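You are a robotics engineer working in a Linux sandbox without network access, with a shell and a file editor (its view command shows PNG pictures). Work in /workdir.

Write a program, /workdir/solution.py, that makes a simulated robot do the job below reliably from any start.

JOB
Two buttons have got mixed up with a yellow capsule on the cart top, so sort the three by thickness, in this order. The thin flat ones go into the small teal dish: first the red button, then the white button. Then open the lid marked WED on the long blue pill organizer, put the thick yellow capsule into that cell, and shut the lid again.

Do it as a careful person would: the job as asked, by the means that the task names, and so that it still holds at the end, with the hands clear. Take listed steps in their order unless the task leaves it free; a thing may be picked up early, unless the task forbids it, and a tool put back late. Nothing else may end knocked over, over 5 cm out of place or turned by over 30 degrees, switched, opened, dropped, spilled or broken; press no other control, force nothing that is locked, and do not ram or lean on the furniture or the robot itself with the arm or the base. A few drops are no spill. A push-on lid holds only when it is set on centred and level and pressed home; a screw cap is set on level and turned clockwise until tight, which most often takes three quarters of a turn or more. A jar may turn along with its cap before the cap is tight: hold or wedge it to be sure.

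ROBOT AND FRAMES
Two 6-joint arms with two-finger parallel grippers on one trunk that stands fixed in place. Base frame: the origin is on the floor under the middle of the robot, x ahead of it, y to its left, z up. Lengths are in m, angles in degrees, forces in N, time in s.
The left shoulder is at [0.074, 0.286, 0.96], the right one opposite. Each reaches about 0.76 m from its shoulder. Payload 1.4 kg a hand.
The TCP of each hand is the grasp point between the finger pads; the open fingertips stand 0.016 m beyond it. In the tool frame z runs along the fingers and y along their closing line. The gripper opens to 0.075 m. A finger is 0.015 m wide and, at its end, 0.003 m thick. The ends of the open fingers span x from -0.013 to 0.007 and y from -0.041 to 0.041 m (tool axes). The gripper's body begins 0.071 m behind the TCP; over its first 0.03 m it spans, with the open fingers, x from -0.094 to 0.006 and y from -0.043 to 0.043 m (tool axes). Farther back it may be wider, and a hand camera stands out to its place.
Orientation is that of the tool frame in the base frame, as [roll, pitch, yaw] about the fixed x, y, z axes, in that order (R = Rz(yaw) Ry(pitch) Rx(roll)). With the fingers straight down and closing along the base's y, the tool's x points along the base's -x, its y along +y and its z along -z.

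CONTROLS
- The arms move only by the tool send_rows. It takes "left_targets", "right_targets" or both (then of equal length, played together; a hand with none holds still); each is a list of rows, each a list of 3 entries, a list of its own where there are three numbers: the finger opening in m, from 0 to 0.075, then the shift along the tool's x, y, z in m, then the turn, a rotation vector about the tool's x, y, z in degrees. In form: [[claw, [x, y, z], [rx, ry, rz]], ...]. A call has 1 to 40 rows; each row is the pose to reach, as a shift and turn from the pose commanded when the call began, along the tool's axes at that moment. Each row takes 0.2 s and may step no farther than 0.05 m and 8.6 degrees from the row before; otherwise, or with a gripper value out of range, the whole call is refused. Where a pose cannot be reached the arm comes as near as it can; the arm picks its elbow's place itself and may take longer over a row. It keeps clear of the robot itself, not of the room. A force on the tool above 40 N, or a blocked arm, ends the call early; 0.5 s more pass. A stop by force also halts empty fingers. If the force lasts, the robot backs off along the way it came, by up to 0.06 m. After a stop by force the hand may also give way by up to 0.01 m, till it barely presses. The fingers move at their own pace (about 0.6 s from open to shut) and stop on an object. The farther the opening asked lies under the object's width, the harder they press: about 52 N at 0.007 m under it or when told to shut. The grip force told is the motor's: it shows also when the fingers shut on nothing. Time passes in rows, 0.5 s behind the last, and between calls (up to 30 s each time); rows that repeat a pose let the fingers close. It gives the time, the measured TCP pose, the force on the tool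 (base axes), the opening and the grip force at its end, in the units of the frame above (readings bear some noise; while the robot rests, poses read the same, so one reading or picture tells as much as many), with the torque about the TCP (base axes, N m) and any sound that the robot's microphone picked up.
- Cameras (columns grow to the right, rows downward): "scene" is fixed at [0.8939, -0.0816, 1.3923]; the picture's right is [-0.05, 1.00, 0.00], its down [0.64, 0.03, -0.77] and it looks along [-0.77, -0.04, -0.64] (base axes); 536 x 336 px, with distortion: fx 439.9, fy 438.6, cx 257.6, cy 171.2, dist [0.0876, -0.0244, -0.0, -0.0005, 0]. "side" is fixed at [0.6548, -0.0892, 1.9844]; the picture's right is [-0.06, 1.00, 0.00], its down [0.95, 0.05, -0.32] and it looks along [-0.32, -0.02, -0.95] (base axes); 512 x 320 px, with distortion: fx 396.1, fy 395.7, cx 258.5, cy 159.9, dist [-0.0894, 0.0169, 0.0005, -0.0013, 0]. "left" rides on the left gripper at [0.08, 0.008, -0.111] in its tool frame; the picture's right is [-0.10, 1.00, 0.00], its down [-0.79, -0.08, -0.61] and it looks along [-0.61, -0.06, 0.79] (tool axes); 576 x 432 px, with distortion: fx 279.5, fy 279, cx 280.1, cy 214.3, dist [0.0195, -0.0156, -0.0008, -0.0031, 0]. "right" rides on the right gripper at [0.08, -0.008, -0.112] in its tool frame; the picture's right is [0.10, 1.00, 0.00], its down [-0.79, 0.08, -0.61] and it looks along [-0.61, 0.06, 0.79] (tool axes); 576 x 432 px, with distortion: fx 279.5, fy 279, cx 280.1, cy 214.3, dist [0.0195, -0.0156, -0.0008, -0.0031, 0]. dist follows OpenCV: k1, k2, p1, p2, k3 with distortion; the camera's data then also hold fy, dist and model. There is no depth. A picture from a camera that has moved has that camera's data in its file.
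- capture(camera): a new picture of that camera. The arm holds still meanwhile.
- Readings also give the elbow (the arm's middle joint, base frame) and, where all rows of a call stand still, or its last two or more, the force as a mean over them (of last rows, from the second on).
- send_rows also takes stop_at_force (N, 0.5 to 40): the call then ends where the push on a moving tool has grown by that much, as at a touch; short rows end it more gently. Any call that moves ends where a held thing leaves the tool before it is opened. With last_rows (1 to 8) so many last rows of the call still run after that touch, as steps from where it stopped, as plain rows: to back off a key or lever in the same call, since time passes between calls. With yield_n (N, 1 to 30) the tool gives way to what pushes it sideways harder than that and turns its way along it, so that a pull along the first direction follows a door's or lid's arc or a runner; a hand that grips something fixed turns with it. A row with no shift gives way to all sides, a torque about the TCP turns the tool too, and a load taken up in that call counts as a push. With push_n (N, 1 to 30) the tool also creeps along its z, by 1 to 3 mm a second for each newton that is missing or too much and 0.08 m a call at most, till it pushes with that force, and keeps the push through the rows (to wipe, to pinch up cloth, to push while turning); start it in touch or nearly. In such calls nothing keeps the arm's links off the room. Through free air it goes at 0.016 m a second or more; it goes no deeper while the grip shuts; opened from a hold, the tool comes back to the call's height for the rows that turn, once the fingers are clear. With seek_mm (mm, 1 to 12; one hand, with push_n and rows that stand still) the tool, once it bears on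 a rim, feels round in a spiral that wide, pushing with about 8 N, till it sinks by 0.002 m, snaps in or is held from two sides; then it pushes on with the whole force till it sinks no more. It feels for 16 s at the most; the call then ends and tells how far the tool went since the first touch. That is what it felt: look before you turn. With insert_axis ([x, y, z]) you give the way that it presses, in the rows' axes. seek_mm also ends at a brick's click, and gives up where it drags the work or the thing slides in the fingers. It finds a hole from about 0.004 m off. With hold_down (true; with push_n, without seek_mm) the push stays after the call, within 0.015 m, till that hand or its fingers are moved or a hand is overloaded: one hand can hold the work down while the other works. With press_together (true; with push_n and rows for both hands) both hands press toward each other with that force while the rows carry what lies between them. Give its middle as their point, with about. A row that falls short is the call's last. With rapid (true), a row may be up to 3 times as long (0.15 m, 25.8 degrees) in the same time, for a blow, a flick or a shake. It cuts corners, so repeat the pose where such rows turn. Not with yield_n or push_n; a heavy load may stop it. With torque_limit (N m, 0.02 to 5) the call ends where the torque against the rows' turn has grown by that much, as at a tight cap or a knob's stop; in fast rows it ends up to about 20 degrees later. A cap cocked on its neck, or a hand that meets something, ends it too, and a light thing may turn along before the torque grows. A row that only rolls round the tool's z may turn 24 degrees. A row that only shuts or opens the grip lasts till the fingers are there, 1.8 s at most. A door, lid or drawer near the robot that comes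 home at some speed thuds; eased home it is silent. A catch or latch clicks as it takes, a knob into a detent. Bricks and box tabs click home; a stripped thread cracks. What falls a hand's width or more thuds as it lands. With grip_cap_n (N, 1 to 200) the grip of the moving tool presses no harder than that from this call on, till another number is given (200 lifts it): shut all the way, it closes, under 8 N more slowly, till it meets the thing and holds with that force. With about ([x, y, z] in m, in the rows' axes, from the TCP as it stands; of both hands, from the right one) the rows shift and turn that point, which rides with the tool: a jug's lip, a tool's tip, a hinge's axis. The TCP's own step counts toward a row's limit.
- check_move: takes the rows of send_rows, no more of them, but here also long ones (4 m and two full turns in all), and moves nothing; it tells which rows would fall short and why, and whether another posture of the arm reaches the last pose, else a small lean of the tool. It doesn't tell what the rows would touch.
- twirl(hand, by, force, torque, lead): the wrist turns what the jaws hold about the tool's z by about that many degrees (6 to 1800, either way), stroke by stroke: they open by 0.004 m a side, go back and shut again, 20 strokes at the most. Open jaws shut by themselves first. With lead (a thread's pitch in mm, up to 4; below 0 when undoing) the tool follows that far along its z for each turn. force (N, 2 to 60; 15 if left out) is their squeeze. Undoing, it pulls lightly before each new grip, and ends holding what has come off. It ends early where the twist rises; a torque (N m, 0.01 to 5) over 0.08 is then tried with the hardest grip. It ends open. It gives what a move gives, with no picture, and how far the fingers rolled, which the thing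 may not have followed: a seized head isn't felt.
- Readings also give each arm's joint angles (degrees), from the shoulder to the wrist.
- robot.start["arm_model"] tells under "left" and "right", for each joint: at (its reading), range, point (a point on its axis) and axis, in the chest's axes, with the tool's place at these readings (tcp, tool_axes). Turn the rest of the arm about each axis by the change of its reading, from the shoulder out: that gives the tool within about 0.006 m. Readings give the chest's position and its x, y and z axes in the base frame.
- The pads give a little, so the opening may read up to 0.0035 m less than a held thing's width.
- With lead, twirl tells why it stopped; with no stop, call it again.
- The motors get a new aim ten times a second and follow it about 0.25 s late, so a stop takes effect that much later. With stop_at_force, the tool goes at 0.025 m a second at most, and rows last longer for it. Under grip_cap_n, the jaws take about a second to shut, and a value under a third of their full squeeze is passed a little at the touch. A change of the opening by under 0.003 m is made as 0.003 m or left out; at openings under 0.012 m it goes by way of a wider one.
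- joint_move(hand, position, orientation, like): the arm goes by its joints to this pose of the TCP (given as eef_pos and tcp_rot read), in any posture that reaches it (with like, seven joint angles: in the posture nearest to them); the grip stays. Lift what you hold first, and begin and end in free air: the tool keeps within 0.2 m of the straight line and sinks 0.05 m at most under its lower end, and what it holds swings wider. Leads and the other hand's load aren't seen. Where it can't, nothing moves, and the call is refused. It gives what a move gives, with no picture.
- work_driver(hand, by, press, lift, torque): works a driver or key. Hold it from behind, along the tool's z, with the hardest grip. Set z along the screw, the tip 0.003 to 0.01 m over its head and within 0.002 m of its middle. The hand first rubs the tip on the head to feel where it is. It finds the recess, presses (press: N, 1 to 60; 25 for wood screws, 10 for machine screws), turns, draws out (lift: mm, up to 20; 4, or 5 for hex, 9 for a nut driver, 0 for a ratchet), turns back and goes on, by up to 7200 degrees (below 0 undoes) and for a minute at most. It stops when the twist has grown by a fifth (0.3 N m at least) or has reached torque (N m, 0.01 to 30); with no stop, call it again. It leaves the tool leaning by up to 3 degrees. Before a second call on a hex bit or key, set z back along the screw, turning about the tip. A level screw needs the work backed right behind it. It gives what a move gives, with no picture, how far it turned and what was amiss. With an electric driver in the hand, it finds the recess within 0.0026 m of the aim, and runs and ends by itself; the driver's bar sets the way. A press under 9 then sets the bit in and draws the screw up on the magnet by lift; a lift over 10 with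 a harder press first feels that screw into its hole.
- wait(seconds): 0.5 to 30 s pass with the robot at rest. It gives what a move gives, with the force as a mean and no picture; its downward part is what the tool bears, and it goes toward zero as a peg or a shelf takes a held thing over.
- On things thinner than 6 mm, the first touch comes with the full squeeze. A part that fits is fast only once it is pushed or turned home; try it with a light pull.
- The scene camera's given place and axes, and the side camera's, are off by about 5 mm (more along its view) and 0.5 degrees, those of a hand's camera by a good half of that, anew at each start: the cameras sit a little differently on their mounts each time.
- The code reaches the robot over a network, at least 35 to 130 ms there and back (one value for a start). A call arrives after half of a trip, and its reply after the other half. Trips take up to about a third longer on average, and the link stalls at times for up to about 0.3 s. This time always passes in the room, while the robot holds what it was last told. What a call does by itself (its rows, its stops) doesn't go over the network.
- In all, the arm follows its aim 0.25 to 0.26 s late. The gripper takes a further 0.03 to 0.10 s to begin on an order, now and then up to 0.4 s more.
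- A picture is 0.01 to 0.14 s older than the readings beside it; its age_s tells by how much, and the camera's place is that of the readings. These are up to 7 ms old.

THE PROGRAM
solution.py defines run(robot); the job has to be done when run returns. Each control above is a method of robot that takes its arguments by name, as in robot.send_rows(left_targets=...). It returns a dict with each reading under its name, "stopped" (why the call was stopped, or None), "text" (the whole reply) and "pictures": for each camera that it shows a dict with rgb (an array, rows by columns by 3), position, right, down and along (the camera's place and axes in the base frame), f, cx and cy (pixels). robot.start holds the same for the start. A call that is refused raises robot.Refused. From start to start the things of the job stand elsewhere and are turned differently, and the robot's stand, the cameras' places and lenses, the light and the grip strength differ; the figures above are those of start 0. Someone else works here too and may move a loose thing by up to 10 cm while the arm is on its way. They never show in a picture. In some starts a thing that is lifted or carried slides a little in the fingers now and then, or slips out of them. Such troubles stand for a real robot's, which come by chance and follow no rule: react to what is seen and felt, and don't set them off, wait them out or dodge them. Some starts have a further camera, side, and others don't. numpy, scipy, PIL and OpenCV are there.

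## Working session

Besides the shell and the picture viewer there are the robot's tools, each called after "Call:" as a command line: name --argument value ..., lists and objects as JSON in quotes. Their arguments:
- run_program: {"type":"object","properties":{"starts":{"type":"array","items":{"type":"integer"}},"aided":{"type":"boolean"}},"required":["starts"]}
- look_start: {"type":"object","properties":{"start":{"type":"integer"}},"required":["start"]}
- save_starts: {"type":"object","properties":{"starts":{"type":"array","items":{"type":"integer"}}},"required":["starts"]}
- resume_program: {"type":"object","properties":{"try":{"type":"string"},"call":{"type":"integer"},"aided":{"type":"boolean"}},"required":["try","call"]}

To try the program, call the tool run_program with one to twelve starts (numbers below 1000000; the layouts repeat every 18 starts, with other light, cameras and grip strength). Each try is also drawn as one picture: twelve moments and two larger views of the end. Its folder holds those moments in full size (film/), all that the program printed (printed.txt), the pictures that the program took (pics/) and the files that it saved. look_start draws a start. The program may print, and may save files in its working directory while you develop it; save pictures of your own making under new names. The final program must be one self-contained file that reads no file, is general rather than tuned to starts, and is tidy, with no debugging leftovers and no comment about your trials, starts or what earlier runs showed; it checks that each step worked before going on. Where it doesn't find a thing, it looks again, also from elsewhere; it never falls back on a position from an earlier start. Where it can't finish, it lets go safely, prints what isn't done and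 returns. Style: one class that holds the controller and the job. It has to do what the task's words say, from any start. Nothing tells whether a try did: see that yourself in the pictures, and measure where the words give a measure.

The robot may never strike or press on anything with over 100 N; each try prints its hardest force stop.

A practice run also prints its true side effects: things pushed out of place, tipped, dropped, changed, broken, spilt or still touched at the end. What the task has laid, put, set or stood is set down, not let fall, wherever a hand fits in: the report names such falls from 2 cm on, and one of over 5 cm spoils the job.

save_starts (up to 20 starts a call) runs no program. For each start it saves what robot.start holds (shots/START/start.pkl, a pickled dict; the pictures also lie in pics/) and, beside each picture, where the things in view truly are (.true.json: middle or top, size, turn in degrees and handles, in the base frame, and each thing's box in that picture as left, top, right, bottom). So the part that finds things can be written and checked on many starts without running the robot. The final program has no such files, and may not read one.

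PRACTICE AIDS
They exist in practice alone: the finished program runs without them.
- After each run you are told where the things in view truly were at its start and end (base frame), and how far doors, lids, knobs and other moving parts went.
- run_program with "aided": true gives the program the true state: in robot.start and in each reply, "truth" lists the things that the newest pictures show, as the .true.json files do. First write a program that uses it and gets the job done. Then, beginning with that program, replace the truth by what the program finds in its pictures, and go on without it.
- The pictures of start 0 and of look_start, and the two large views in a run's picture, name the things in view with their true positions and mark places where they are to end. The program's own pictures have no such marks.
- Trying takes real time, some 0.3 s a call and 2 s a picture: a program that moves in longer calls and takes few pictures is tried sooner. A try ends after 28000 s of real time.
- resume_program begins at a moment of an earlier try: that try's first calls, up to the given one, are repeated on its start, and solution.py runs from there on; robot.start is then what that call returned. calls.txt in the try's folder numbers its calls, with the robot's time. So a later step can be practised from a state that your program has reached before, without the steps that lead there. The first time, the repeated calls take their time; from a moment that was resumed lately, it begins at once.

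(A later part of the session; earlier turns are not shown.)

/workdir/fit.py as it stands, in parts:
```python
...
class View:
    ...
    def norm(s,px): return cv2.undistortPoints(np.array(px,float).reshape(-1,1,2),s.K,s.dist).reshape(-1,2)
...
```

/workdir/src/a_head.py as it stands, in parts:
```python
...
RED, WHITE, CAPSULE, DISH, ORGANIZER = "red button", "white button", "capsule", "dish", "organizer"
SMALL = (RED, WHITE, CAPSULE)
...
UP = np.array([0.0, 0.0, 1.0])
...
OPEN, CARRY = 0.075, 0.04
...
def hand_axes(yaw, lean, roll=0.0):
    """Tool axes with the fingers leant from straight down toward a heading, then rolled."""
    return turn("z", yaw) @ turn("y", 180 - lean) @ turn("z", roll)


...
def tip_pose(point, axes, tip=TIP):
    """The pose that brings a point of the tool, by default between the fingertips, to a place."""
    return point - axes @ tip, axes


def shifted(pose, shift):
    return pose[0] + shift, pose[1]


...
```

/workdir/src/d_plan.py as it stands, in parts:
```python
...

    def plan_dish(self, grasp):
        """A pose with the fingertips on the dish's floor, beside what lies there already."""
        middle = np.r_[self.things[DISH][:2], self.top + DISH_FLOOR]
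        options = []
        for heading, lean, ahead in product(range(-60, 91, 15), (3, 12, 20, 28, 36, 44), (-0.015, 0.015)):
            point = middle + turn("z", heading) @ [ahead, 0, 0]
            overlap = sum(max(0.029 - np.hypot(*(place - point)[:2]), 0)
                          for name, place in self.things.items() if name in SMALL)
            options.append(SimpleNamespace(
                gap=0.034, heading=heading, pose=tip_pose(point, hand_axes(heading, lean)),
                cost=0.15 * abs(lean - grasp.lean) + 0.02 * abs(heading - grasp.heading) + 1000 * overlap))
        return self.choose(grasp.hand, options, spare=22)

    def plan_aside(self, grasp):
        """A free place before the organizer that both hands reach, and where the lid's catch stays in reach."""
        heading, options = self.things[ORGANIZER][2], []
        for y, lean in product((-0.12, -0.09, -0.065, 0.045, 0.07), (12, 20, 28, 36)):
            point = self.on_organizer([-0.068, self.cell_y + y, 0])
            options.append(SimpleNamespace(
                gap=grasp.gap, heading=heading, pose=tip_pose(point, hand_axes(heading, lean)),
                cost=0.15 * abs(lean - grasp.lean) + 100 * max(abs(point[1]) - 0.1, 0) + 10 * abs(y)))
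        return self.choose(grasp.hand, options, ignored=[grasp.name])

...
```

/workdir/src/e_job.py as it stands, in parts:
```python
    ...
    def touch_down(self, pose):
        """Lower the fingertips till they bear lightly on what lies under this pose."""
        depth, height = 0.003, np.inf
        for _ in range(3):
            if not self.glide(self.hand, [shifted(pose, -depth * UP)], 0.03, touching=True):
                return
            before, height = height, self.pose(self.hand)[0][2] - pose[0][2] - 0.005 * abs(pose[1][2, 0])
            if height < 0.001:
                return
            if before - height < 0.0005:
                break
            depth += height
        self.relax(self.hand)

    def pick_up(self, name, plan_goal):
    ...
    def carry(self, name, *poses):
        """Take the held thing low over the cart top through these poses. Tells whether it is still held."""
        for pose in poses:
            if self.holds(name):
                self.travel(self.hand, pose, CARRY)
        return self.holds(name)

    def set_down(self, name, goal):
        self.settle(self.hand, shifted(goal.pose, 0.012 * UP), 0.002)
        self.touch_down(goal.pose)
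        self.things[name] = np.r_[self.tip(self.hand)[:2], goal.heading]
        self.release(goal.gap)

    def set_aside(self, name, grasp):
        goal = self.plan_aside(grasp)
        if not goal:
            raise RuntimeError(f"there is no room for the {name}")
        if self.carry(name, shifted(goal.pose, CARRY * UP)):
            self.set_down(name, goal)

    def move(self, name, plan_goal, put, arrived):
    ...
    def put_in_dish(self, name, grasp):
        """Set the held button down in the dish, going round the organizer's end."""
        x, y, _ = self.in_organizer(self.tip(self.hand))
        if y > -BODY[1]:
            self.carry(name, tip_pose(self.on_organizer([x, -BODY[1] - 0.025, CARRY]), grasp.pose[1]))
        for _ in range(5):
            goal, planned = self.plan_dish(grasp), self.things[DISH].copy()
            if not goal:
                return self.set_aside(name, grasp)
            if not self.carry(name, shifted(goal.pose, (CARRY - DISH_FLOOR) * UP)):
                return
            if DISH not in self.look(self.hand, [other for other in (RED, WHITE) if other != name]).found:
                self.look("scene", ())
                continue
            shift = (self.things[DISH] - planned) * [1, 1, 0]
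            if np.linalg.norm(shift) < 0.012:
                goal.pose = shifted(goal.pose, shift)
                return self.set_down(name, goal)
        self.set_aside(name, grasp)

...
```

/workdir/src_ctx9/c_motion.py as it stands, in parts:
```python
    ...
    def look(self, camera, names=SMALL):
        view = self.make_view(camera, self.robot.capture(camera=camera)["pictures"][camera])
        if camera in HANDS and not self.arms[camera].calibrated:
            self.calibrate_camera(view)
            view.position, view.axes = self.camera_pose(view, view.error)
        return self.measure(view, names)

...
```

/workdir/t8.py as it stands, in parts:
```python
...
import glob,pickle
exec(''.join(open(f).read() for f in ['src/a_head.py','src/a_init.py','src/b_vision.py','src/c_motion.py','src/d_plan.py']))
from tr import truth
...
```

```bash
cd /workdir && cat src/b_vision.py
```

```text
    # ---- Seeing ----

    def make_view(self, camera, picture):
        """A picture with its colours sorted and its camera where it is believed to be."""
        axes = np.array([picture["right"], picture["down"], picture["along"]], float).T
        view = SimpleNamespace(
            camera=camera, rgb=picture["rgb"].astype(np.float32), focal=picture["f"],
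            matrix=np.array([[picture["f"], 0, picture["cx"]],
                             [0, picture.get("fy", picture["f"]), picture["cy"]], [0, 0, 1]], float),
            dist=np.array(picture.get("dist", np.zeros(5)), float),
            read_axes=Rotation.from_matrix(axes).as_matrix(),
            pivot=np.array(picture["position"], float), tool=np.eye(3), error=self.error[camera],
            found={}, anchored=False)
        if camera in HANDS:
            arm = self.arms[camera]
            view.tool = view.read_axes @ arm.camera_axes.T
            view.pivot = view.pivot - view.tool @ arm.camera_given
        view.masks, view.scores = colours(view.rgb)
        view.clear = ~self.own_fingers(view)
        view.position, view.axes = self.camera_pose(view, self.error[camera])
        return view

    def own_fingers(self, view):
        """A generous mask of the gripper in its own camera's picture."""
        mask = np.zeros(view.rgb.shape[:2], np.uint8)
        if view.camera not in HANDS:
            return mask > 0
        arm, gap = self.arms[view.camera], self.reading[view.camera + "_finger_gap"]
        lens = SimpleNamespace(matrix=view.matrix, dist=view.dist, position=arm.camera_place, axes=arm.camera_axes)
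        parts = finger_solids(gap, FINGER[:2]) + finger_solids(gap, FINGER[1:])
        for part in parts + [box((-0.094, 0.0), (-0.06, 0.06), (-0.071, -0.09))]:
            cv2.fillConvexPoly(mask, cv2.convexHull(to_pixels(lens, part).astype(np.int32)), 1)
        margin = 5 if arm.calibrated else 21
        return cv2.dilate(mask, np.ones((margin, margin))) > 0

    def camera_pose(self, view, error):
        """The camera's pose if its readings are off by this shift (mm) and turn."""
        tilt = from_vector(error[3:])
        lever = view.tool @ self.arms[view.camera].camera_place if view.camera in HANDS else np.zeros(3)
        return view.pivot + error[:3] / 1000 + tilt @ lever, tilt @ view.read_axes

    def floor_under(self, name, place):
        return self.top + (DISH_FLOOR if name in SMALL and self.in_dish(place) else 0.0)

    def in_dish(self, place):
        return DISH in self.things and np.hypot(*(place[:2] - self.things[DISH][:2])) < 0.042

    def solids(self, name, place, floor):
        """A thing's convex parts at a place (x, y, yaw)."""
        parts = organizer_solids(self.cell_y, self.lid_angle) if name == ORGANIZER else [SOLIDS[name]]
        spin = from_vector(place[2] * UP)
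        return [part @ spin.T + [place[0], place[1], floor] for part in parts]

    def blobs(self, view, name, least_area):
        """Masks of the patches of a thing's colour within reach and near its last place, largest first."""
        _, labels, stats, middles = cv2.connectedComponentsWithStats(view.masks[name].astype(np.uint8))
        spots = on_level(view, to_rays(view, middles), self.top)
        return [labels == k for k in np.argsort(-stats[:, cv2.CC_STAT_AREA])
                if k and stats[k, cv2.CC_STAT_AREA] >= least_area
                and 0.2 < spots[k, 0] < 0.8 and abs(spots[k, 1]) < 0.55 and self.moved(name, spots[k]) < 0.27]

    def moved(self, name, place):
        """How far a place is from where a thing was last seen."""
        return np.hypot(*(place[:2] - self.things.get(name, place)[:2]))

    def fit_alone(self, view, name, seen, guess, freedom):
        """Fit one thing to what is seen of it. Its size may differ by the freedom, as if it lay
        at another height. Gives its place, that size, the rim's misfit and the fit's cost."""
        floor = self.floor_under(name, guess)

        def errors(values):
            middle = np.array([values[0] / 1000, values[1] / 1000, floor])
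            solids = [middle + (solid - middle) * (1 + values[3] / 100)
                      for solid in self.solids(name, [middle[0], middle[1], values[2]], floor)]
            return misfit(view, seen, solids, view.position, view.axes)

        def residuals(values, width):
            return np.r_[soften(np.concatenate(errors(values)), width),
                         values[3] / (100 * freedom), (values[2] - guess[2]) / 100]

        values = np.r_[guess[:2] * 1000, guess[2], 0.0]
        for width in (20.0, 1.5):
            fit = least_squares(residuals, values, args=(width,), xtol=1e-5, ftol=1e-4, max_nfev=25)
            values = fit.x
        error, along = np.abs(errors(values)[0]), np.r_[8 * turn("z", values[2])[:2, 1], 0, 0]
        slid = np.minimum(np.abs(errors(values + along)[0]), np.abs(errors(values - along)[0]))
        return SimpleNamespace(place=np.r_[values[:2] / 1000, values[2]], size=1 + values[3] / 100, seen=seen,
                               error=error, cost=fit.cost, at_ends=((error < 1.5) & (slid > 2)).sum())

    def perimeter(self, view, name, place):
        solid = np.concatenate(self.solids(name, place, self.floor_under(name, place)))
        hull = silhouette(solid, view.position, view.axes)
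        return np.linalg.norm(np.roll(hull, 1, 0) - hull, axis=1).sum() * view.focal

    def trace_organizer(self, view):
        """What is seen of the organizer, and its blue pixels as points at the height of its lids."""
        blobs = self.blobs(view, ORGANIZER, 120)
        if not blobs:
            return None, None
        spots = [on_level(view, to_rays(view, np.argwhere(b)[::5, ::-1]), self.top + 0.02)[:, :2]
                 for b in blobs]
        near = [k for k, s in enumerate(spots) if np.hypot(*(s.mean(0) - spots[0].mean(0))) < 0.25]
        core = np.any([blobs[k] for k in near], 0)
        reach = 0.025 * view.focal / np.linalg.norm(view.position - [*spots[0].mean(0), self.top])
        walls = view.masks["bluish"] & view.clear & ~view.masks[DISH] & ~view.masks[RED]
        walls &= ndimage.distance_transform_edt(~core) < reach
        mask = ndimage.binary_propagation(core, mask=core | ndimage.binary_opening(walls))
        rim = trace(mask, view.scores[ORGANIZER], view.masks["wood"] & view.clear)[::2]
        if len(rim) < 40:
            return None, None
        return evidence(view, rim, core), np.concatenate([spots[k] for k in near])

    def find_organizer(self, view):
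        """Fit the organizer from where it last was, or anew if that is clearly better."""
        seen, spots = self.trace_organizer(view)
        if not seen:
            return None
        corners = cv2.boxPoints(cv2.minAreaRect(spots.astype(np.float32)))
        side = max(corners[1] - corners[0], corners[2] - corners[1], key=np.linalg.norm)
        guess = np.r_[corners.mean(0), np.degrees(np.arctan2(side[1], side[0])) % 180 - 90]
        fit = self.fit_alone(view, ORGANIZER, seen, guess, 0.01)
        if ORGANIZER in self.things:
            unmoved = self.fit_alone(view, ORGANIZER, seen, self.things[ORGANIZER], 0.01)
            fit = unmoved if unmoved.cost < 1.1 * fit.cost + 10 else fit
        view.anchored = fit.at_ends > 8
        if not view.anchored:
            if ORGANIZER not in self.things:
                return None
            fit.place = self.things[ORGANIZER]
        return fit if np.percentile(fit.error, 60) < 4 else None

    def find_dish(self, view):
        blobs = self.blobs(view, DISH, 150)
        if not blobs:
            return None
        rim = trace(blobs[0], view.scores[DISH], view.masks["wood"] & view.clear)[::2]
        if len(rim) < 15:
            return None
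        seen = evidence(view, rim, blobs[0])
        guess = np.r_[on_level(view, seen[1], self.top + DISH_HEIGHT).mean(0)[:2], 0]
        fit = self.fit_alone(view, DISH, seen, guess, 0.02)
        share = 2 * (fit.error < 2).sum() / self.perimeter(view, DISH, fit.place)
        return fit if share > 0.3 and abs(fit.size - 1) < 0.15 else None

    def spots_that_stand_out(self, view, name, score):
        """Points on the cart top where a thing's score peaks, with the scores in and around each."""
        middle = self.things[ORGANIZER]
        xs = np.arange(middle[0] - 0.24, middle[0] + 0.22, 0.0015)
        ys = np.arange(middle[1] - 0.45, middle[1] + 0.35, 0.0015)
        points = grid(xs, ys, self.top + 0.004)
        flat = cv2.GaussianBlur(sample(view, np.maximum(score, -15), points), (0, 0), 1.2)
        span = 13 if name == CAPSULE else 23
        around = np.max([cv2.morphologyEx(flat, cv2.MORPH_OPEN, line) for line in LINES], 0)
        allowed = view.masks[RED] if name == RED else ~(view.masks[RED] | view.masks[ORGANIZER])
        lids = cv2.morphologyEx(view.masks[ORGANIZER].astype(np.uint8), cv2.MORPH_CLOSE, np.ones((9, 9)))
        rise = cv2.GaussianBlur(flat - around, (0, 0), span / 9)
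        rise *= sample(view, allowed & (lids == 0), points) > 0.5
        peaks = np.argwhere((rise == ndimage.maximum_filter(rise, span)) & (rise > 8))
        peaks = sorted(map(tuple, peaks), key=lambda p: -rise[p])[:8]
        return [(points[p], flat[p], around[p]) for p in peaks]

    def find_small(self, view, name):
        """Look for a small thing by its colour's strength, and by its share, which shadows leave alone."""
        strength = cv2.GaussianBlur(view.scores[name], (0, 0), 0.8)
        share = 180 * strength / (cv2.GaussianBlur(view.rgb.max(2), (0, 0), 0.8) + 35)
        fits = [self.fit_small(view, name, smooth, *spot)
                for smooth in (strength, share) for spot in self.spots_that_stand_out(view, name, smooth)]
        return max(filter(None, fits), key=lambda fit: fit.merit, default=None)

    def fit_small(self, view, name, smooth, point, inside, outside):
        """The fit to a spot's outline, if that has the colour, size and shape of a small thing."""
        column, row = np.round(to_pixels(view, point)).astype(int)
        radius = 0.0125 * view.focal / ((point - view.position) @ view.axes[:, 2])
        rows, columns = np.ogrid[:smooth.shape[0], :smooth.shape[1]]
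        distance = np.hypot(rows - row, columns - column)
        window, pale = distance < 2.2 * radius + 3, view.rgb.min(2)
        around = window & (distance > 1.3 * radius)
        if not around.any():
            return None
        glints = 1.2 * (name != WHITE) * np.maximum(pale - np.percentile(pale[around], 92), 0)
        score, smooth = view.scores[name] + glints, smooth + cv2.GaussianBlur(glints, (0, 0), 0.8)
        mask = ndimage.binary_fill_holes((smooth > (inside + outside) / 2) & window)
        labels = cv2.connectedComponents(mask.astype(np.uint8), connectivity=4)[1]
        label = ndimage.map_coordinates(labels, [[row], [column]], order=0)[0]
        if not label:
            return None
        mask = labels == label
        whole = cv2.fillConvexPoly(mask.astype(np.uint8), cv2.convexHull(cv2.findNonZero(mask.astype(np.uint8))), 1)
        if not self.has_colour(name, view.rgb[whole > 0].mean(0)):
            return None
        backdrop = view.masks["wood"] | view.masks[DISH] | (name != WHITE) & (pale > 100)
        rim = trace(mask, score, backdrop, np.clip(radius / 7, 1.5, 2.5))
        if len(rim) < 10:
            return None
        spots = on_level(view, to_rays(view, np.argwhere(mask)[:, ::-1]), point[2])[:, :2]
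        lengthwise = np.linalg.eigh(np.cov(spots.T))[1][:, 1]
        guess = np.r_[spots.mean(0), np.degrees(np.arctan2(lengthwise[1], lengthwise[0]))]
        fit = self.fit_alone(view, name, evidence(view, rim, mask), guess, 0.03)
        good = fit.error < 0.6 + radius / 40
        share = min(1.0, 1.1 * good.sum() / self.perimeter(view, name, fit.place))
        fit.merit = np.sqrt(inside - outside) * share * good.mean()
        likely = share > 0.42 and good.mean() > 0.6 and abs(fit.size - 1) < 0.15
        return fit if likely and fit.merit > (1.6 if name == CAPSULE else 2.8) else None

    @staticmethod
    def has_colour(name, rgb):
        red, green, blue = rgb
        if name == WHITE:
            return rgb.min() > 0.62 * rgb.max() and rgb.min() > 40
        if name == CAPSULE:
            return 0.52 * red < green < 1.05 * red and blue < 0.62 * green
        return green < 0.55 * red

    def adjust(self, view, found, doubt):
        """Fit the camera's error and the found things' places together to their outlines.
        A thing far from where it was last seen counts as moved. Grazing views tell less."""
        grazing = view.position[2] < self.top + 0.1
        floors = [self.floor_under(name, fit.place) for name, fit in found.items()]
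        scale = np.array([1000, 1000, 1])
        before = self.error[view.camera]

        def residuals(values, width):
            position, axes = self.camera_pose(view, values[:6])
            parts = [(values[:6] - before) / np.repeat(doubt, 3)]
            for (name, fit), floor, place in zip(found.items(), floors, values[6:].reshape(-1, 3)):
                error = misfit(view, fit.seen, self.solids(name, place / scale, floor), position, axes)
                trust = {ORGANIZER: 5 if grazing else 15, CAPSULE: 1.5}.get(name, 4)
                parts.append(soften(np.concatenate(error), width) * trust / np.sqrt(len(error[0])))
                shift = place - self.things.get(name, fit.place) * scale
                parts.append(soften(shift[:2] / 3, 2 * width) * (name in self.things))
                if name == ORGANIZER:
                    parts.append([soften(shift[2], 1.5), 0.0 if view.anchored else 10 * shift[1]])
                else:
                    parts.append([(place[2] - fit.place[2]) / 100])
            return np.concatenate(parts)

        values = np.r_[view.error, np.concatenate([fit.place * scale for fit in found.values()])]
        for width in (4.0, 0.8):
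            values = least_squares(residuals, values, args=(width,), xtol=1e-5, ftol=1e-4, max_nfev=20).x
        view.error = values[:6]
        view.position, view.axes = self.camera_pose(view, view.error)
        for fit, place in zip(found.values(), values[6:].reshape(-1, 3)):
            fit.place = place / scale

    def measure(self, view, names):
        """Update the camera's error and the places of the big things and these small ones."""
        doubt = (3.0, 1.0) if view.camera in self.aligned else (10.0, 4.0)
        if view.camera not in HANDS:
            doubt = (4.0, 0.4)
        found = {ORGANIZER: self.find_organizer(view), DISH: self.find_dish(view)}
        found = {name: fit for name, fit in found.items() if fit and self.moved(name, fit.place) < 0.2}
        if found:
            self.adjust(view, found, doubt)
        if ORGANIZER in found:
            self.things.setdefault(ORGANIZER, found[ORGANIZER].place)
            self.aligned.add(view.camera)
        if ORGANIZER in self.things:
            found.update({name: fit for name in names if (fit := self.find_small(view, name))})
        if found:
            self.adjust(view, found, doubt)
        self.error[view.camera], view.found = view.error, found
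        self.things.update({name: fit.place for name, fit in found.items()})
        if ORGANIZER in found:
            self.measure_room(view)
        return view

    def measure_lid(self, view):
        """Take the lid's angle from the organizer's outline. A lid that is just ajar looks shut."""
        def cost(angle):
            self.lid_angle = angle
            solids = self.solids(ORGANIZER, self.things[ORGANIZER], self.top)
            error = np.concatenate(misfit(view, view.found[ORGANIZER].seen, solids, view.position, view.axes))
            return (soften(error, 2.0) ** 2).sum() + 30 * (angle > 0)

        self.lid_angle = min([0, *range(30, 113, 2)], key=cost)

    def read_labels(self, view):
        """Find the WED cell by matching the row of labels with the days of the week.
        Tells whether they could be read."""
        cells, across = CELL_PITCH * np.arange(3, -4, -1), np.arange(0.018, -0.018, -0.0005)
        lids = [sample(view, view.rgb[..., 0], self.on_organizer(grid(across, y + across, LID_TOP))) for y in cells]
        match = np.array([[cv2.matchTemplate(lid, lettering(day), cv2.TM_CCOEFF_NORMED).max() for lid in lids]
                          for day in DAYS])
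        weeks = sorted((np.trace(np.roll(match, -first, 0)), first) for first in range(7))
        if weeks[-1][0] < weeks[-2][0] + 0.5:
            return False
        self.cell_y = cells[DAYS.index("WED") - weeks[-1][1]]
        return True

    def cell_is_filled(self, view):
        """Whether a patch of the capsule's colour shows in the open cell."""
        points = grid(np.arange(-0.024, 0.024, 0.001), self.cell_y + np.arange(-0.015, 0.0151, 0.001), 0.012)
        red, green, blue = np.moveaxis(sample(view, view.rgb, self.on_organizer(points)), -1, 0)
        return ORGANIZER in view.found and ((red + green) / 2 > 1.3 * blue + 4).sum() > 60

    def measure_room(self, view):
        """Note how far to the left the cart top is seen to be bare. Mirrored wood mostly looks
        darker, and a view may end too soon, so neither the least nor the most is believed."""
        x, y, _ = self.things[ORGANIZER]
        ys = y + np.arange(0, 0.43, 0.003)
        wood = sample(view, view.masks["wood"] * view.rgb[..., 0], grid(x + np.arange(0, 0.14, 0.005), ys, self.top))
        bare = (wood > 0.72 * np.percentile(wood[:, ys < y + BODY[1]], 85)).mean(0) > 0.2
        self.bare_ends.append(ys[np.argmin(np.r_[(bare | (ys < y + BODY[1] + 0.01))[:-1], False])])
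        self.free_to = np.percentile(self.bare_ends, 75)

    def measure_top(self, view):
        """Take the cart top's height from how long the organizer looks."""
        fit = self.find_organizer(view)
        if fit:
            size = self.fit_alone(view, ORGANIZER, fit.seen, fit.place, 1.0).size
            self.top = view.position[2] - (view.position[2] - self.top) / size

    def calibrate_camera(self, view):
        """Find the hand camera's true place on the hand from the open fingertips' outlines."""
        arm = self.arms[view.camera]
        tips = finger_solids(arm.gap, FINGER[:2])
        red, _, blue = np.moveaxis(view.rgb, -1, 0)
        lit = 2 * red - blue
        tool = SimpleNamespace(matrix=view.matrix, dist=view.dist, position=arm.camera_place, axes=arm.camera_axes)
        outlines = []
        for tip in tips:
            end, root = to_pixels(tool, [tip[:4].mean(0), tip[4:].mean(0)])
            window = np.zeros(lit.shape, np.uint8)
            cv2.circle(window, tuple(int(v) for v in end), 55, 1, -1)
            smooth = cv2.GaussianBlur(lit, (0, 0), 0.8)
            level = np.percentile(smooth[window > 0], [4, 60])
            mask = (smooth < level @ [0.6, 0.4]) & ~view.masks[ORGANIZER] & ~view.masks[DISH] & (window > 0)
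            opened = cv2.morphologyEx(mask.astype(np.uint8), cv2.MORPH_OPEN, np.ones((2, 2)))
            labels = cv2.connectedComponents(opened)[1]
            under = labels[int(root[1]), int(root[0]) - 12:int(root[0]) + 13]
            if not under.any():
                return
            mask = mask & ndimage.binary_dilation(labels == np.bincount(under[under > 0]).argmax())
            rim = trace(mask, -lit, view.masks["wood"] & (smooth > level.mean()))
            rim = rim[np.linalg.norm(rim - end, axis=1) < 45]
            if len(rim) < 40:
                return
            outlines.append(rim[rim[:, 1] < rim[:, 1].min() + 28])
        rays = [to_rays(view, rim) for rim in outlines]

        def errors(shift):
            return [outline_error(r, [tip], arm.camera_given + shift / 1000, arm.camera_axes) * view.focal
                    for r, tip in zip(rays, tips)]

        shift = np.zeros(3)
        for width in (8.0, 0.8):
            shift = least_squares(lambda s: np.r_[soften(np.concatenate(errors(s)), width), s / 5], shift).x
        if all((np.abs(e) < 1).sum() > 42 for e in errors(shift)) and np.abs(shift).max() < 12:
            arm.camera_place, arm.calibrated = arm.camera_given + shift / 1000, True
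```

```bash
cd /workdir && cat src/c_motion.py src/z_tail.py && cat hov.py && cat rp.py && cat summ.sh
```

```text
    # ---- Moving ----

    def forward(self, hand, angles):
        """The tool's pose as it would be read at these joint angles, and its Jacobian."""
        arm = self.arms[hand]
        spin, shift, points, axes = np.eye(3), np.zeros(3), [], []
        for point, axis, change in zip(arm.points, arm.axes, angles - arm.angles):
            points.append(spin @ point + shift)
            axes.append(spin @ axis)
            step = from_vector(axis * change)
            shift, spin = shift + spin @ (point - step @ point), spin @ step
        position = spin @ arm.tcp + shift
        return position, spin @ arm.tool, np.c_[np.cross(axes, position - np.array(points)), axes].T

    def inverse(self, hand, pose, angles):
        """Joint angles within the limits that come nearest to a pose, its position first."""
        low, high = (self.arms[hand].limits + [1.5, -1.5]).T
        weight = np.repeat([1.0, 0.1], 3)
        for _ in range(40):
            position, tool, jacobian = self.forward(hand, angles)
            miss = weight * np.r_[pose[0] - position, cv2.Rodrigues(pose[1] @ tool.T)[0].ravel()]
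            jacobian = weight[:, None] * jacobian
            for _ in range(2):
                step = np.degrees(np.linalg.solve(jacobian.T @ jacobian + 1e-5 * np.eye(6), jacobian.T @ miss))
                jacobian = jacobian * ~((angles <= low) & (step < 0) | (angles >= high) & (step > 0))
            angles = np.clip(angles + step / max(1.0, np.abs(step).max() / 15), low, high)
            if np.abs(step).max() < 0.005:
                break
        return angles

    def joint_angles(self, hand):
        angles = np.array(self.reading[hand + "_joint angles"])[self.arms[hand].joints]
        return self.inverse(hand, self.read_pose(hand), angles)

    def pose(self, hand):
        """Where the tool truly is, as far as the pictures have told."""
        position, tool = self.read_pose(hand)
        return position + self.error[hand][:3] / 1000, from_vector(self.error[hand][3:]) @ tool

    def as_read(self, hand, pose):
        return pose[0] - self.error[hand][:3] / 1000, from_vector(-self.error[hand][3:]) @ pose[1]

    def note(self, reply):
        self.reading.update(reply)
        self.clicked |= "click" in str(reply.get("heard"))
        return reply

    def send(self, hand, aims, **options):
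        """Command a hand through these poses. Tells whether it went all the way."""
        arm = self.arms[hand]
        for first in range(0, len(aims), 40):
            batch, (position, tool) = aims[first:first + 40], arm.aim
            rows = [[arm.gap, (tool.T @ (p - position)).tolist(), to_vector(tool.T @ r).tolist()] for p, r in batch]
            reply = self.note(self.robot.send_rows(**{hand + "_targets": rows}, **options))
            self.stopped = reply["stopped"] or ""
            if self.stopped or "out of reach" in reply["text"]:
                self.note(self.robot.wait(seconds=0.5))
                self.relax(hand)
                if self.stopped:
                    self.arms[OTHER[hand]].aim = self.read_pose(OTHER[hand])
                return False
            arm.aim = batch[-1]
        return True

    def relax(self, hand):
        """Command a hand to be where it is. It then presses no more, and its command is known."""
        self.arms[hand].aim = self.read_pose(hand)
        with suppress(self.robot.Refused):
            self.note(self.robot.joint_move(
                hand=hand, position=self.reading[hand + "_eef_pos"], orientation=self.reading[hand + "_tcp_rot"],
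                like=self.reading[hand + "_joint angles"]))

    def glide(self, hand, poses, speed=0.1, touching=False):
        """Move along straight lines through true poses. Each joint is led by as much as it
        trails in its direction, which is learnt anew from every move through free air.
        A move that is stopped by a thing stirring in the fingers is taken up again."""
        arm = self.arms[hand]
        here, way = self.read_pose(hand), [self.joint_angles(hand)]
        for goal in (self.as_read(hand, pose) for pose in poses):
            for pose in between(here, goal, 0.2 * speed, 6.0):
                angles = self.inverse(hand, pose, way[-1])
                way += list(np.linspace(way[-1], angles, int(np.abs(angles - way[-1])[:4].max() / 4) + 2)[1:])
            here = goal
        aims = [arm.aim]
        for before, angles in zip(way, way[1:]):
            arm.rising = np.where(np.abs(angles - before) > 0.1, angles > before, arm.rising)
            led = np.clip(angles + np.choose(arm.rising, arm.lead), *(arm.limits + [0.5, -0.5]).T)
            aims += between(aims[-1], self.forward(hand, led)[:2], 0.045, 8.0)
        last = aims.pop()
        aims += [between(aims[-1], last, 1.0, 360.0, 4)[2]] + [last] * 4
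        for _ in range(4):
            if self.send(hand, aims[1:]):
                break
            if touching or "held thing" not in self.stopped:
                return False
            nearest = np.argmin([np.linalg.norm(aim[0] - arm.aim[0]) for aim in aims[:-1]])
            aims = [arm.aim] + between(arm.aim, aims[nearest], 0.02, 6.0) + aims[nearest + 1:]
        else:
            return False
        if not touching:
            lead = np.clip(led - self.joint_angles(hand), -2.5, 2.5)
            arm.lead[arm.rising, np.arange(6)] = lead
            arm.lead[1 - arm.rising, np.arange(6)] = np.where(
                arm.rising, np.minimum(arm.lead[0], lead), np.maximum(arm.lead[1], lead))
        return True

    def settle(self, hand, pose, within=0.0008, speed=0.05):
        """Bring the tool onto a true pose in free air."""
        for _ in range(4):
            if not self.glide(hand, [pose], speed):
                return False
            if np.linalg.norm(self.pose(hand)[0] - pose[0]) < within:
                return True
        return np.linalg.norm(self.pose(hand)[0] - pose[0]) < within + 0.003

    def grip(self, hand, gap, force=200.0, rows=3):
        arm = self.arms[hand]
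        arm.gap = gap
        return self.send(hand, [arm.aim] * rows, grip_cap_n=force)

    def look(self, camera, names=SMALL):
        view = self.make_view(camera, self.robot.capture(camera=camera)["pictures"][camera])
        if camera in HANDS and not self.arms[camera].calibrated:
            self.calibrate_camera(view)
            view.position, view.axes = self.camera_pose(view, view.error)
        return self.measure(view, names)

    def tip(self, hand, tip=TIP):
        position, tool = self.pose(hand)
        return position + tool @ tip

    def on_organizer(self, point):
        """Points of the organizer's frame in the room."""
        x, y, yaw = self.things[ORGANIZER]
        return point @ turn("z", yaw).T + [x, y, self.top]

    def in_organizer(self, point):
        return (point - self.on_organizer(np.zeros(3))) @ turn("z", self.things[ORGANIZER][2])

    def bear(self, hand, force, briefly=False):
        """Press on what the tool touches, by leading each soft joint as this force needs.
        A long lead is taken back within the call, or the arm would count as blocked."""
        arm = self.arms[hand]
        angles = self.joint_angles(hand)
        torque = self.forward(hand, angles)[2][:3].T @ force
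        lead = np.choose(torque > 0, arm.lead) * np.tanh(np.abs(torque) / 0.2) + torque / JOINT_STIFFNESS
        if not briefly:
            lead /= max(np.abs(lead).max() / MOST_LEAD, 1.0)
        pose = self.forward(hand, np.clip(angles + lead, *(arm.limits + [0.5, -0.5]).T))[:2]
        aims = between(arm.aim, pose, 0.004, 2.0) + [pose]
        return self.send(hand, aims + briefly * ([pose] + between(pose, arm.aim, 0.01, 4.0)))


def run(robot):
    PillSorter(robot).work()
# hov.py runs... : the looks over the dish while a button is held
import sys,os,glob
from rp import *
from builtins import print
def hovers(runs):
    for d in [d for r in runs for d in sorted(glob.glob(f'runs/{r}_start*'))]:
        try: S,shots,M=pickle.load(open(d+'/shots.pkl','rb'))
        except Exception: continue
        for n,cam,pic,before,truth,args in shots:
            if cam in HANDS and args and len(args[0])==1 and args[0][0]!=CAPSULE and 0.02<before['reading'][cam+'_finger_gap']<0.027 and DISH in before['things']:
                c=PillSorter(SimpleNamespace(start=S)); c.__dict__.update(copy.deepcopy(before))
                if np.hypot(*(c.tip(cam)-c.things[DISH])[:2])<0.03: yield d[6:].replace('_start','s'),n,c,c.make_view(cam,pic),truth,args
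if __name__=='__main__':
    out={}
    for d,n,c,v,truth,args in hovers(sys.argv[1:]):
        lean=np.degrees(np.arccos(-c.pose(v.camera)[1][2,2])); before=c.things[DISH][:2]-c.tip(v.camera)[:2]
        c.measure(v,*args)
        T=[t for t in truth if t['name'].endswith('dish')]; H=[t for t in truth if t['name'].endswith('button') and t['centre'][2]>0.825]
        e=None
        if T and H:
            e=((c.things[DISH][:2]-c.tip(v.camera)[:2])-(np.subtract(T[0]['centre'],H[0]['centre'])[:2]))*1000; e=int(np.hypot(*e))
        out.setdefault(int(round(lean/8-.5)*8+4),[]).append((f'{d}:{n}',DISH in v.found,e))
    for k in sorted(out): print(k,len(out[k]),'missed',[x[0] for x in out[k] if not x[1]],'err found',[x[2] for x in out[k] if x[1]],'err missed',[x[2] for x in out[k] if not x[1]])
# rp.py run:n ... replays looks offline with the current vision code -> view/a.png ; run:all prints all
import sys,glob,copy
src=''.join(open(f).read() for f in ['src/a_head.py','src/a_init.py','src/b_vision.py','src/c_motion.py']+sorted(glob.glob('src/[de]_*.py'))+['src/dev.py'])
exec(src)
from mont import mont
_c={}
def load(run):
    run,_,st=str(run).partition('s')
    d=glob.glob(f'runs/{int(run):03d}_start{st or "*"}')[0]
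    if d not in _c: _c[d]=pickle.load(open(d+'/shots.pkl','rb'))
    return _c[d]
def restore(run,n):
    S,shots,M=load(run)
    n,cam,pic,before,truth,args=[s for s in shots if s[0]==int(n)][-1]
    c=PillSorter(SimpleNamespace(start=S)); c.__dict__.update(copy.deepcopy(before))
    return c,c.make_view(cam,pic),truth,args
def report(c,v,truth):
    line=f'{v.camera} err {c.error[v.camera]} {"A" if v.anchored else ""}'
    tr=lambda k:[t for t in truth if t['name'].endswith(k)]
    off=(c.things[ORGANIZER][:2]-tr('organizer')[0]['centre'][:2])*1000 if tr('organizer') else 0
    for name in v.found:
        T=tr(KEY[name]); line+=' '+name[:3]
        if T:
            t=min(T,key=lambda t:np.hypot(*(c.things[name][:2]-t['centre'][:2])))
            line+=f"{(c.things[name][:2]-t['centre'][:2])*1000-off*(name!=ORGANIZER)}"
    return line
if __name__=='__main__':
    ims=[]
    for a in sys.argv[1:]:
        run,n=a.split(':')
        for k in ([s[0] for s in load(run)[1]] if n=='all' else n.split(',')):
            c,v,truth,args=restore(run,k)
            c.measure(v,*args); print(run,k,report(c,v,truth))
            if n!='all':
                for x in getattr(v,'debug',[]): print('    ',x[0],x[1]*[1000,1000,1],np.round(x[2:],2).tolist())
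                ims.append(cv2.resize(overlay(c,v,title=f'{run}:{k}'),None,fx=.65,fy=.65,interpolation=cv2.INTER_AREA))
    if ims: cv2.imwrite('view/a.png',mont(ims,2))
#!/bin/sh
# summ.sh RUN : short digest of each start's log
for d in runs/$1_start*; do echo "--- $d: $(grep -c '== pick_up' $d/log.txt) picks, $(grep -c '== undo' $d/log.txt) catches, $(grep -c '== press_lid' $d/log.txt) presses"; grep -E " \| |NOT OK|Stopped|LID|FILLED|\('(thurs|tues|fri|mon)day" $d/log.txt | cut -c1-170 | sed 's/the commanded pose.*//' | head -${2:-12}; done
```

```bash
cd /workdir && cp -r src src_ctx10 && cat > /tmp/e1.py <<'EOF'
from ed import *
import glob
F=[f for f in ('src/d_plan.py','src/e_job.py')]
def rep(old,new):
    hit=[f for f in F if old in open(f).read()]
    assert len(hit)==1,(hit,old)
    s=open(hit[0]).read(); assert s.count(old)==1
    open(hit[0],'w').write(s.replace(old,new))
rep('''    def plan_dish(self, grasp):
''','''    def overlap(self, name, point, apart):
        """By how much a place for a small thing lacks this distance from the other small things."""
        return sum(max(apart - np.hypot(*(place - point)[:2]), 0)
                   for other, place in self.things.items() if other in SMALL and other != name)

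    def plan_dish(self, grasp):
''')
rep('''(3, 12, 20, 28, 36, 44), (-0.015, 0.015)):''','''(3, 12, 20, 28, 36), (-0.015, 0.015)):''')
rep('''            overlap = sum(max(0.029 - np.hypot(*(place - point)[:2]), 0)
                          for name, place in self.things.items() if name in SMALL)
            options.append(SimpleNamespace(
                gap=0.034, heading=heading, pose=tip_pose(point, hand_axes(heading, lean)),
                cost=0.15 * abs(lean - grasp.lean) + 0.02 * abs(heading - grasp.heading) + 1000 * overlap))
''','''            options.append(SimpleNamespace(
                gap=0.034, heading=heading, pose=tip_pose(point, hand_axes(heading, lean)),
                cost=0.15 * abs(lean - grasp.lean) + 0.02 * abs(heading - grasp.heading)
                + 1000 * self.overlap(grasp.name, point, 0.029)))
''')
rep('''                gap=grasp.gap, heading=heading, pose=tip_pose(point, hand_axes(heading, lean)),
                cost=0.15 * abs(lean - grasp.lean) + 100 * max(abs(point[1]) - 0.1, 0) + 10 * abs(y)))
''','''                gap=grasp.gap, heading=heading, point=point, pose=tip_pose(point, hand_axes(heading, lean)),
                cost=0.15 * abs(lean - grasp.lean) + 100 * max(abs(point[1]) - 0.1, 0) + 10 * abs(y)
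                + 1000 * self.overlap(grasp.name, point, 0.05)))
''')
rep('''        goal = self.plan_aside(grasp)
        if not goal:
            raise RuntimeError(f"there is no room for the {name}")
        if self.carry(name, shifted(goal.pose, CARRY * UP)):
            self.set_down(name, goal)
''','''        for _ in range(3):
            goal = self.plan_aside(grasp)
            if not goal:
                raise RuntimeError(f"there is no room for the {name}")
            if not self.carry(name, shifted(goal.pose, CARRY * UP)):
                return
            self.look(self.hand, [other for other in SMALL if other != name])
            if not self.overlap(name, goal.point, 0.035):
                break
        self.set_down(name, goal)
''')
rep('''            if DISH not in self.look(self.hand, [other for other in (RED, WHITE) if other != name]).found:
                self.look("scene", ())
                continue
            shift = (self.things[DISH] - planned) * [1, 1, 0]
            if np.linalg.norm(shift) < 0.012:
''','''            seen = (DISH in self.look(self.hand, [other for other in (RED, WHITE) if other != name]).found
                    or DISH in self.look("scene", ()).found)
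            shift = (self.things[DISH] - planned) * [1, 1, 0]
            if seen and np.linalg.norm(shift) < 0.012:
''')
EOF
PYTHONPATH=. python3 /tmp/e1.py && diff -r src src_ctx10 | head -80; cat src/dev.py | head -130; cat exp/all.py; cat build.sh
```

```text
diff -r src/d_plan.py src_ctx10/d_plan.py
90,94d89
<     def overlap(self, name, point, apart):
<         """By how much a place for a small thing lacks this distance from the other small things."""
<         return sum(max(apart - np.hypot(*(place - point)[:2]), 0)
<                    for other, place in self.things.items() if other in SMALL and other != name)
< 
99c94
<         for heading, lean, ahead in product(range(-60, 91, 15), (3, 12, 20, 28, 36), (-0.015, 0.015)):
---
>         for heading, lean, ahead in product(range(-60, 91, 15), (3, 12, 20, 28, 36, 44), (-0.015, 0.015)):
100a96,97
>             overlap = sum(max(0.029 - np.hypot(*(place - point)[:2]), 0)
>                           for name, place in self.things.items() if name in SMALL)
103,104c100
<                 cost=0.15 * abs(lean - grasp.lean) + 0.02 * abs(heading - grasp.heading)
<                 + 1000 * self.overlap(grasp.name, point, 0.029)))
---
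>                 cost=0.15 * abs(lean - grasp.lean) + 0.02 * abs(heading - grasp.heading) + 1000 * overlap))
113,115c109,110
<                 gap=grasp.gap, heading=heading, point=point, pose=tip_pose(point, hand_axes(heading, lean)),
<                 cost=0.15 * abs(lean - grasp.lean) + 100 * max(abs(point[1]) - 0.1, 0) + 10 * abs(y)
<                 + 1000 * self.overlap(grasp.name, point, 0.05)))
---
>                 gap=grasp.gap, heading=heading, pose=tip_pose(point, hand_axes(heading, lean)),
>                 cost=0.15 * abs(lean - grasp.lean) + 100 * max(abs(point[1]) - 0.1, 0) + 10 * abs(y)))
diff -r src/e_job.py src_ctx10/e_job.py
146,155c146,150
<         for _ in range(3):
<             goal = self.plan_aside(grasp)
<             if not goal:
<                 raise RuntimeError(f"there is no room for the {name}")
<             if not self.carry(name, shifted(goal.pose, CARRY * UP)):
<                 return
<             self.look(self.hand, [other for other in SMALL if other != name])
<             if not self.overlap(name, goal.point, 0.035):
<                 break
<         self.set_down(name, goal)
---
>         goal = self.plan_aside(grasp)
>         if not goal:
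>             raise RuntimeError(f"there is no room for the {name}")
>         if self.carry(name, shifted(goal.pose, CARRY * UP)):
>             self.set_down(name, goal)
181,182c176,178
<             seen = (DISH in self.look(self.hand, [other for other in (RED, WHITE) if other != name]).found
<                     or DISH in self.look("scene", ()).found)
---
>             if DISH not in self.look(self.hand, [other for other in (RED, WHITE) if other != name]).found:
>                 self.look("scene", ())
>                 continue
184c180
<             if seen and np.linalg.norm(shift) < 0.012:
---
>             if np.linalg.norm(shift) < 0.012:

import pickle, time
_print = print
LOG = []
def print(*a):
    line = ' '.join(map(str, a)); LOG.append(line)
    if __name__ == '__main__' and 'sys' in globals() or line.startswith(('Stopped', 'KEYS')): _print(line)
np.set_printoptions(precision=1, suppress=True, linewidth=200)
KEY = {RED: 'button', WHITE: 'button', CAPSULE: 'capsule', DISH: 'dish', ORGANIZER: 'organizer'}
def rays_px(v,r): return cv2.projectPoints(np.c_[r,np.ones(len(r))],np.zeros(3),np.zeros(3),v.matrix,v.dist)[0].reshape(-1,2)
def overlay(c,v,sc=2,gamma=0.7,title=''):
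    im=(255*(np.clip(v.rgb,0,255)/255)**gamma).astype(np.uint8)[:,:,::-1]
    im=cv2.resize(im,None,fx=sc,fy=sc,interpolation=cv2.INTER_CUBIC)
    P=lambda px:np.round(((px+.5)*sc-.5)*16).astype(np.int32)
    for n,p in c.things.items():
        for s in c.solids(n,p,c.floor_under(n,p)):
            h=silhouette(s,v.position,v.axes)
            if np.abs(h).max()<1.7: cv2.polylines(im,[P(rays_px(v,h))],True,(0,255,0) if n in v.found else (255,255,255),1,cv2.LINE_AA,4)
    R=[f.seen[0] for f in v.found.values()]+list(getattr(v,'tipdebug',[0,0,[]])[2])
    if v.camera in HANDS:
        a=c.arms[v.camera]
        for s in finger_solids(c.reading[v.camera+'_finger_gap'],FINGER[:2]):
            cv2.polylines(im,[P(rays_px(v,silhouette(s,a.camera_place,a.camera_axes)))],True,(255,255,0),1,cv2.LINE_AA,4)
    for r in R:
        for p in P(rays_px(v,r)): cv2.circle(im,tuple(map(int,p)),14,(255,0,255),-1,cv2.LINE_AA,4)
    cv2.putText(im,title,(4,40),0,1,(0,255,255),2)
    return im

class Spy:
    def __init__(s, robot):
        s.r, s.start, s.Refused, s.n, s.truth = robot, robot.start, robot.Refused, 0, robot.start.get('truth') or []
        s.keys = set(); s.known = {}
    def __getattr__(s, k):
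        def f(**kw):
            s.n += 1
            o = getattr(s.r, k)(**kw)
            s.truth = o.get('truth') or s.truth
            for t in o.get('truth') or []:
                if 'centre' in t and t['name'].endswith(('button', 'capsule', 'dish', 'organizer')):
                    old = s.known.setdefault(t['name'], [])
                    if not any(np.hypot(*np.subtract(p, t['centre'])[:2]) < 0.006 for p in old):
                        old.append(t['centre']); print(f'   #{s.n} AT', t['name'], t['centre'], t['yaw'])
            extra = [l for l in o['text'].split('\n') if l and not l.startswith(('left', 'right', 'time_s', 'chest', 'stops so far')) or 'reach' in l]
            if k != 'capture' and (extra or o['stopped']): print(f'   #{s.n} |', '' if o['stopped'] else extra, str(o['stopped'] or '')[:90], o.get('heard') or '')
            s.keys |= set(o)
            return o
        return f

class Dev(PillSorter):
    def __init__(self, robot):
        self.shots, self.moves = [], []
        super().__init__(Spy(robot))
    def true(self, key):
        return [t for t in self.robot.truth if t['name'].endswith(key)]
    def state(self):
        o, l = self.true('organizer'), self.true('wednesday lid')
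        others = [(t['name'].split()[-2], t['now']) for t in self.true('day lid') if 'wednes' not in t['name'] and abs(t['now']) > 0.5]
        return f"org {[(t['centre'], t['yaw'], t['tilt']) for t in o]} lid {[t['now'] for t in l]} {others or ''}"
    def make_view(self, camera, picture):
        v = super().make_view(camera, picture); v.picture = picture
        return v
    def measure(self, view, *a, **k):
        import copy
        before = copy.deepcopy({k: v for k, v in self.__dict__.items() if k not in ('robot', 'shots', 'reading', 'moves')})
        before['reading'] = {k: v for k, v in self.reading.items() if k not in ('pictures', 'truth')}
        v = super().measure(view, *a, **k)
        n = self.robot.n
        self.shots.append((n, v.camera, v.picture, before, self.robot.truth, a))
        line = f'#{n} look {v.camera} err {self.error[v.camera]} {"A" if v.anchored else ""}'
        off = np.zeros(2)
        o = self.true('organizer')
        if o and ORGANIZER in self.things: off = (self.things[ORGANIZER][:2] - o[0]['centre'][:2]) * 1000
        for name in v.found:
            T = self.true(KEY[name]); line += f' {name[:3]}'
            if T:
                t = min(T, key=lambda t: np.hypot(*(self.things[name][:2] - t['centre'][:2])))
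                line += f"{(self.things[name][:2] - t['centre'][:2]) * 1000 - off * (name != ORGANIZER)}"
            else: line += f'{self.things[name] * [1000, 1000, 1]}'
        if v.camera in HANDS and not self.arms[v.camera].calibrated: line += ' UNCAL'
        print(line)
        cv2.imwrite(f'o{n:03d}_{v.camera}.jpg', overlay(self, v, title=f'{n} {v.camera}'))
        return v
    def choose(self, hand, options, *a, **k):
        b = super().choose(hand, options, *a, **k)
        print('   plan', hand, b and {k: (round(float(v), 3) if np.isscalar(v) and not isinstance(v, str) else v) for k, v in vars(b).items() if k not in ('pose', 'hand', 'cost', 'axes')}, b and f'lean {np.degrees(np.arccos(-b.pose[1][2,2])):.0f} head {np.degrees(np.arctan2(b.pose[1][1,2],b.pose[1][0,2])):.0f}')
        return b
    def measure_lid(self, view):
        super().measure_lid(view); print('   LID', self.lid_angle, self.state())
    def cell_is_filled(self, view):
        r = super().cell_is_filled(view); print('   FILLED', r, [(t['centre'], t['yaw']) for t in self.true('capsule')]); return r
    def bear(self, hand, force, **k):
        ok = super().bear(hand, force, **k)
        print(f"#{self.robot.n} bear {hand} {force} F {self.reading[hand+'_force']} tip {(self.tip(hand)-self.on_organizer(np.zeros(3)))*1000}", self.state())
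        return ok
    def glide(self, hand, poses, *a, **k):
        ok = super().glide(hand, poses, *a, **k)
        p, R = self.pose(hand)
        print(f"#{self.robot.n} t={self.reading['time_s']} {hand} tip to {(poses[-1][0]+poses[-1][1]@TIP-self.top*UP)*1000} miss {(p-poses[-1][0])*1000} {np.linalg.norm(to_vector(R@poses[-1][1].T)):.1f}deg F {self.reading[hand+'_force']} {'' if ok else 'NOT OK'}")
        return ok
    def send(self, hand, aims, **k):
        ok = super().send(hand, aims, **k)
        q = self.joint_angles(hand); qa = self.inverse(hand, self.arms[hand].aim, q)
        J = self.forward(hand, q)[2]
        self.moves.append((self.robot.n, hand, qa, q, np.array(self.reading[hand+'_joint angles']), np.r_[self.reading[hand+'_force'], self.reading[hand+'_ft_torque']], J, self.arms[hand].rising.copy()))
        return ok
    def grip(self, hand, *a, **k):
        r = super().grip(hand, *a, **k)
        print(f"#{self.robot.n} {hand} grip {a} -> {self.reading[hand+'_finger_gap']} {self.reading[hand+'_grasp_force']}", f'tip {self.in_organizer(self.tip(hand))*1000}' if ORGANIZER in self.things else '', self.state() if hand == 'left' else '')
        return r
    def relax(self, hand):
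        super().relax(hand); print(f"#{self.robot.n} relax {hand} F {self.reading[hand+'_force']}", self.state())
    def dump(self):
        open('log.txt', 'w').write('\n'.join(LOG) + '\n')
        pickle.dump((self.robot.start, self.shots, self.moves), open('shots.pkl', 'wb'))
for _n in 'survey sort_button pick_up put_in_dish set_aside open_lid hold_organizer undo_catch swing_lid fill_cell put_in_cell lower_lid press_lid shut_lid'.split():
    def _f(self, *a, _n=_n, **k):
        print(f'== {_n}', *[x for x in a if isinstance(x, (str, float))], f'#{self.robot.n}')
        return getattr(PillSorter, _n)(self, *a, **k)
    setattr(Dev, _n, _f)
def run(robot):
    c = Dev(robot)
    try: job(c)
    finally:
        c.dump(); print('KEYS', 'calls', c.robot.n, 'cpu', round(time.process_time()))
def job(c):
    c.work()
#!/bin/sh
# build.sh [tail files]: concatenates the parts into solution.py
cd /workdir; cat src/a_head.py src/a_init.py src/b_vision.py src/c_motion.py $(ls src/d_*.py src/e_*.py 2>/dev/null) "$@" > solution.py; python3 -c "import ast;ast.parse(open('solution.py').read())"
```

```bash
cd /workdir && ./build.sh src/dev.py exp/all.py && python3 -m pyflakes solution.py 2>&1 | head
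```

```text
python3.13: No module named pyflakes
```

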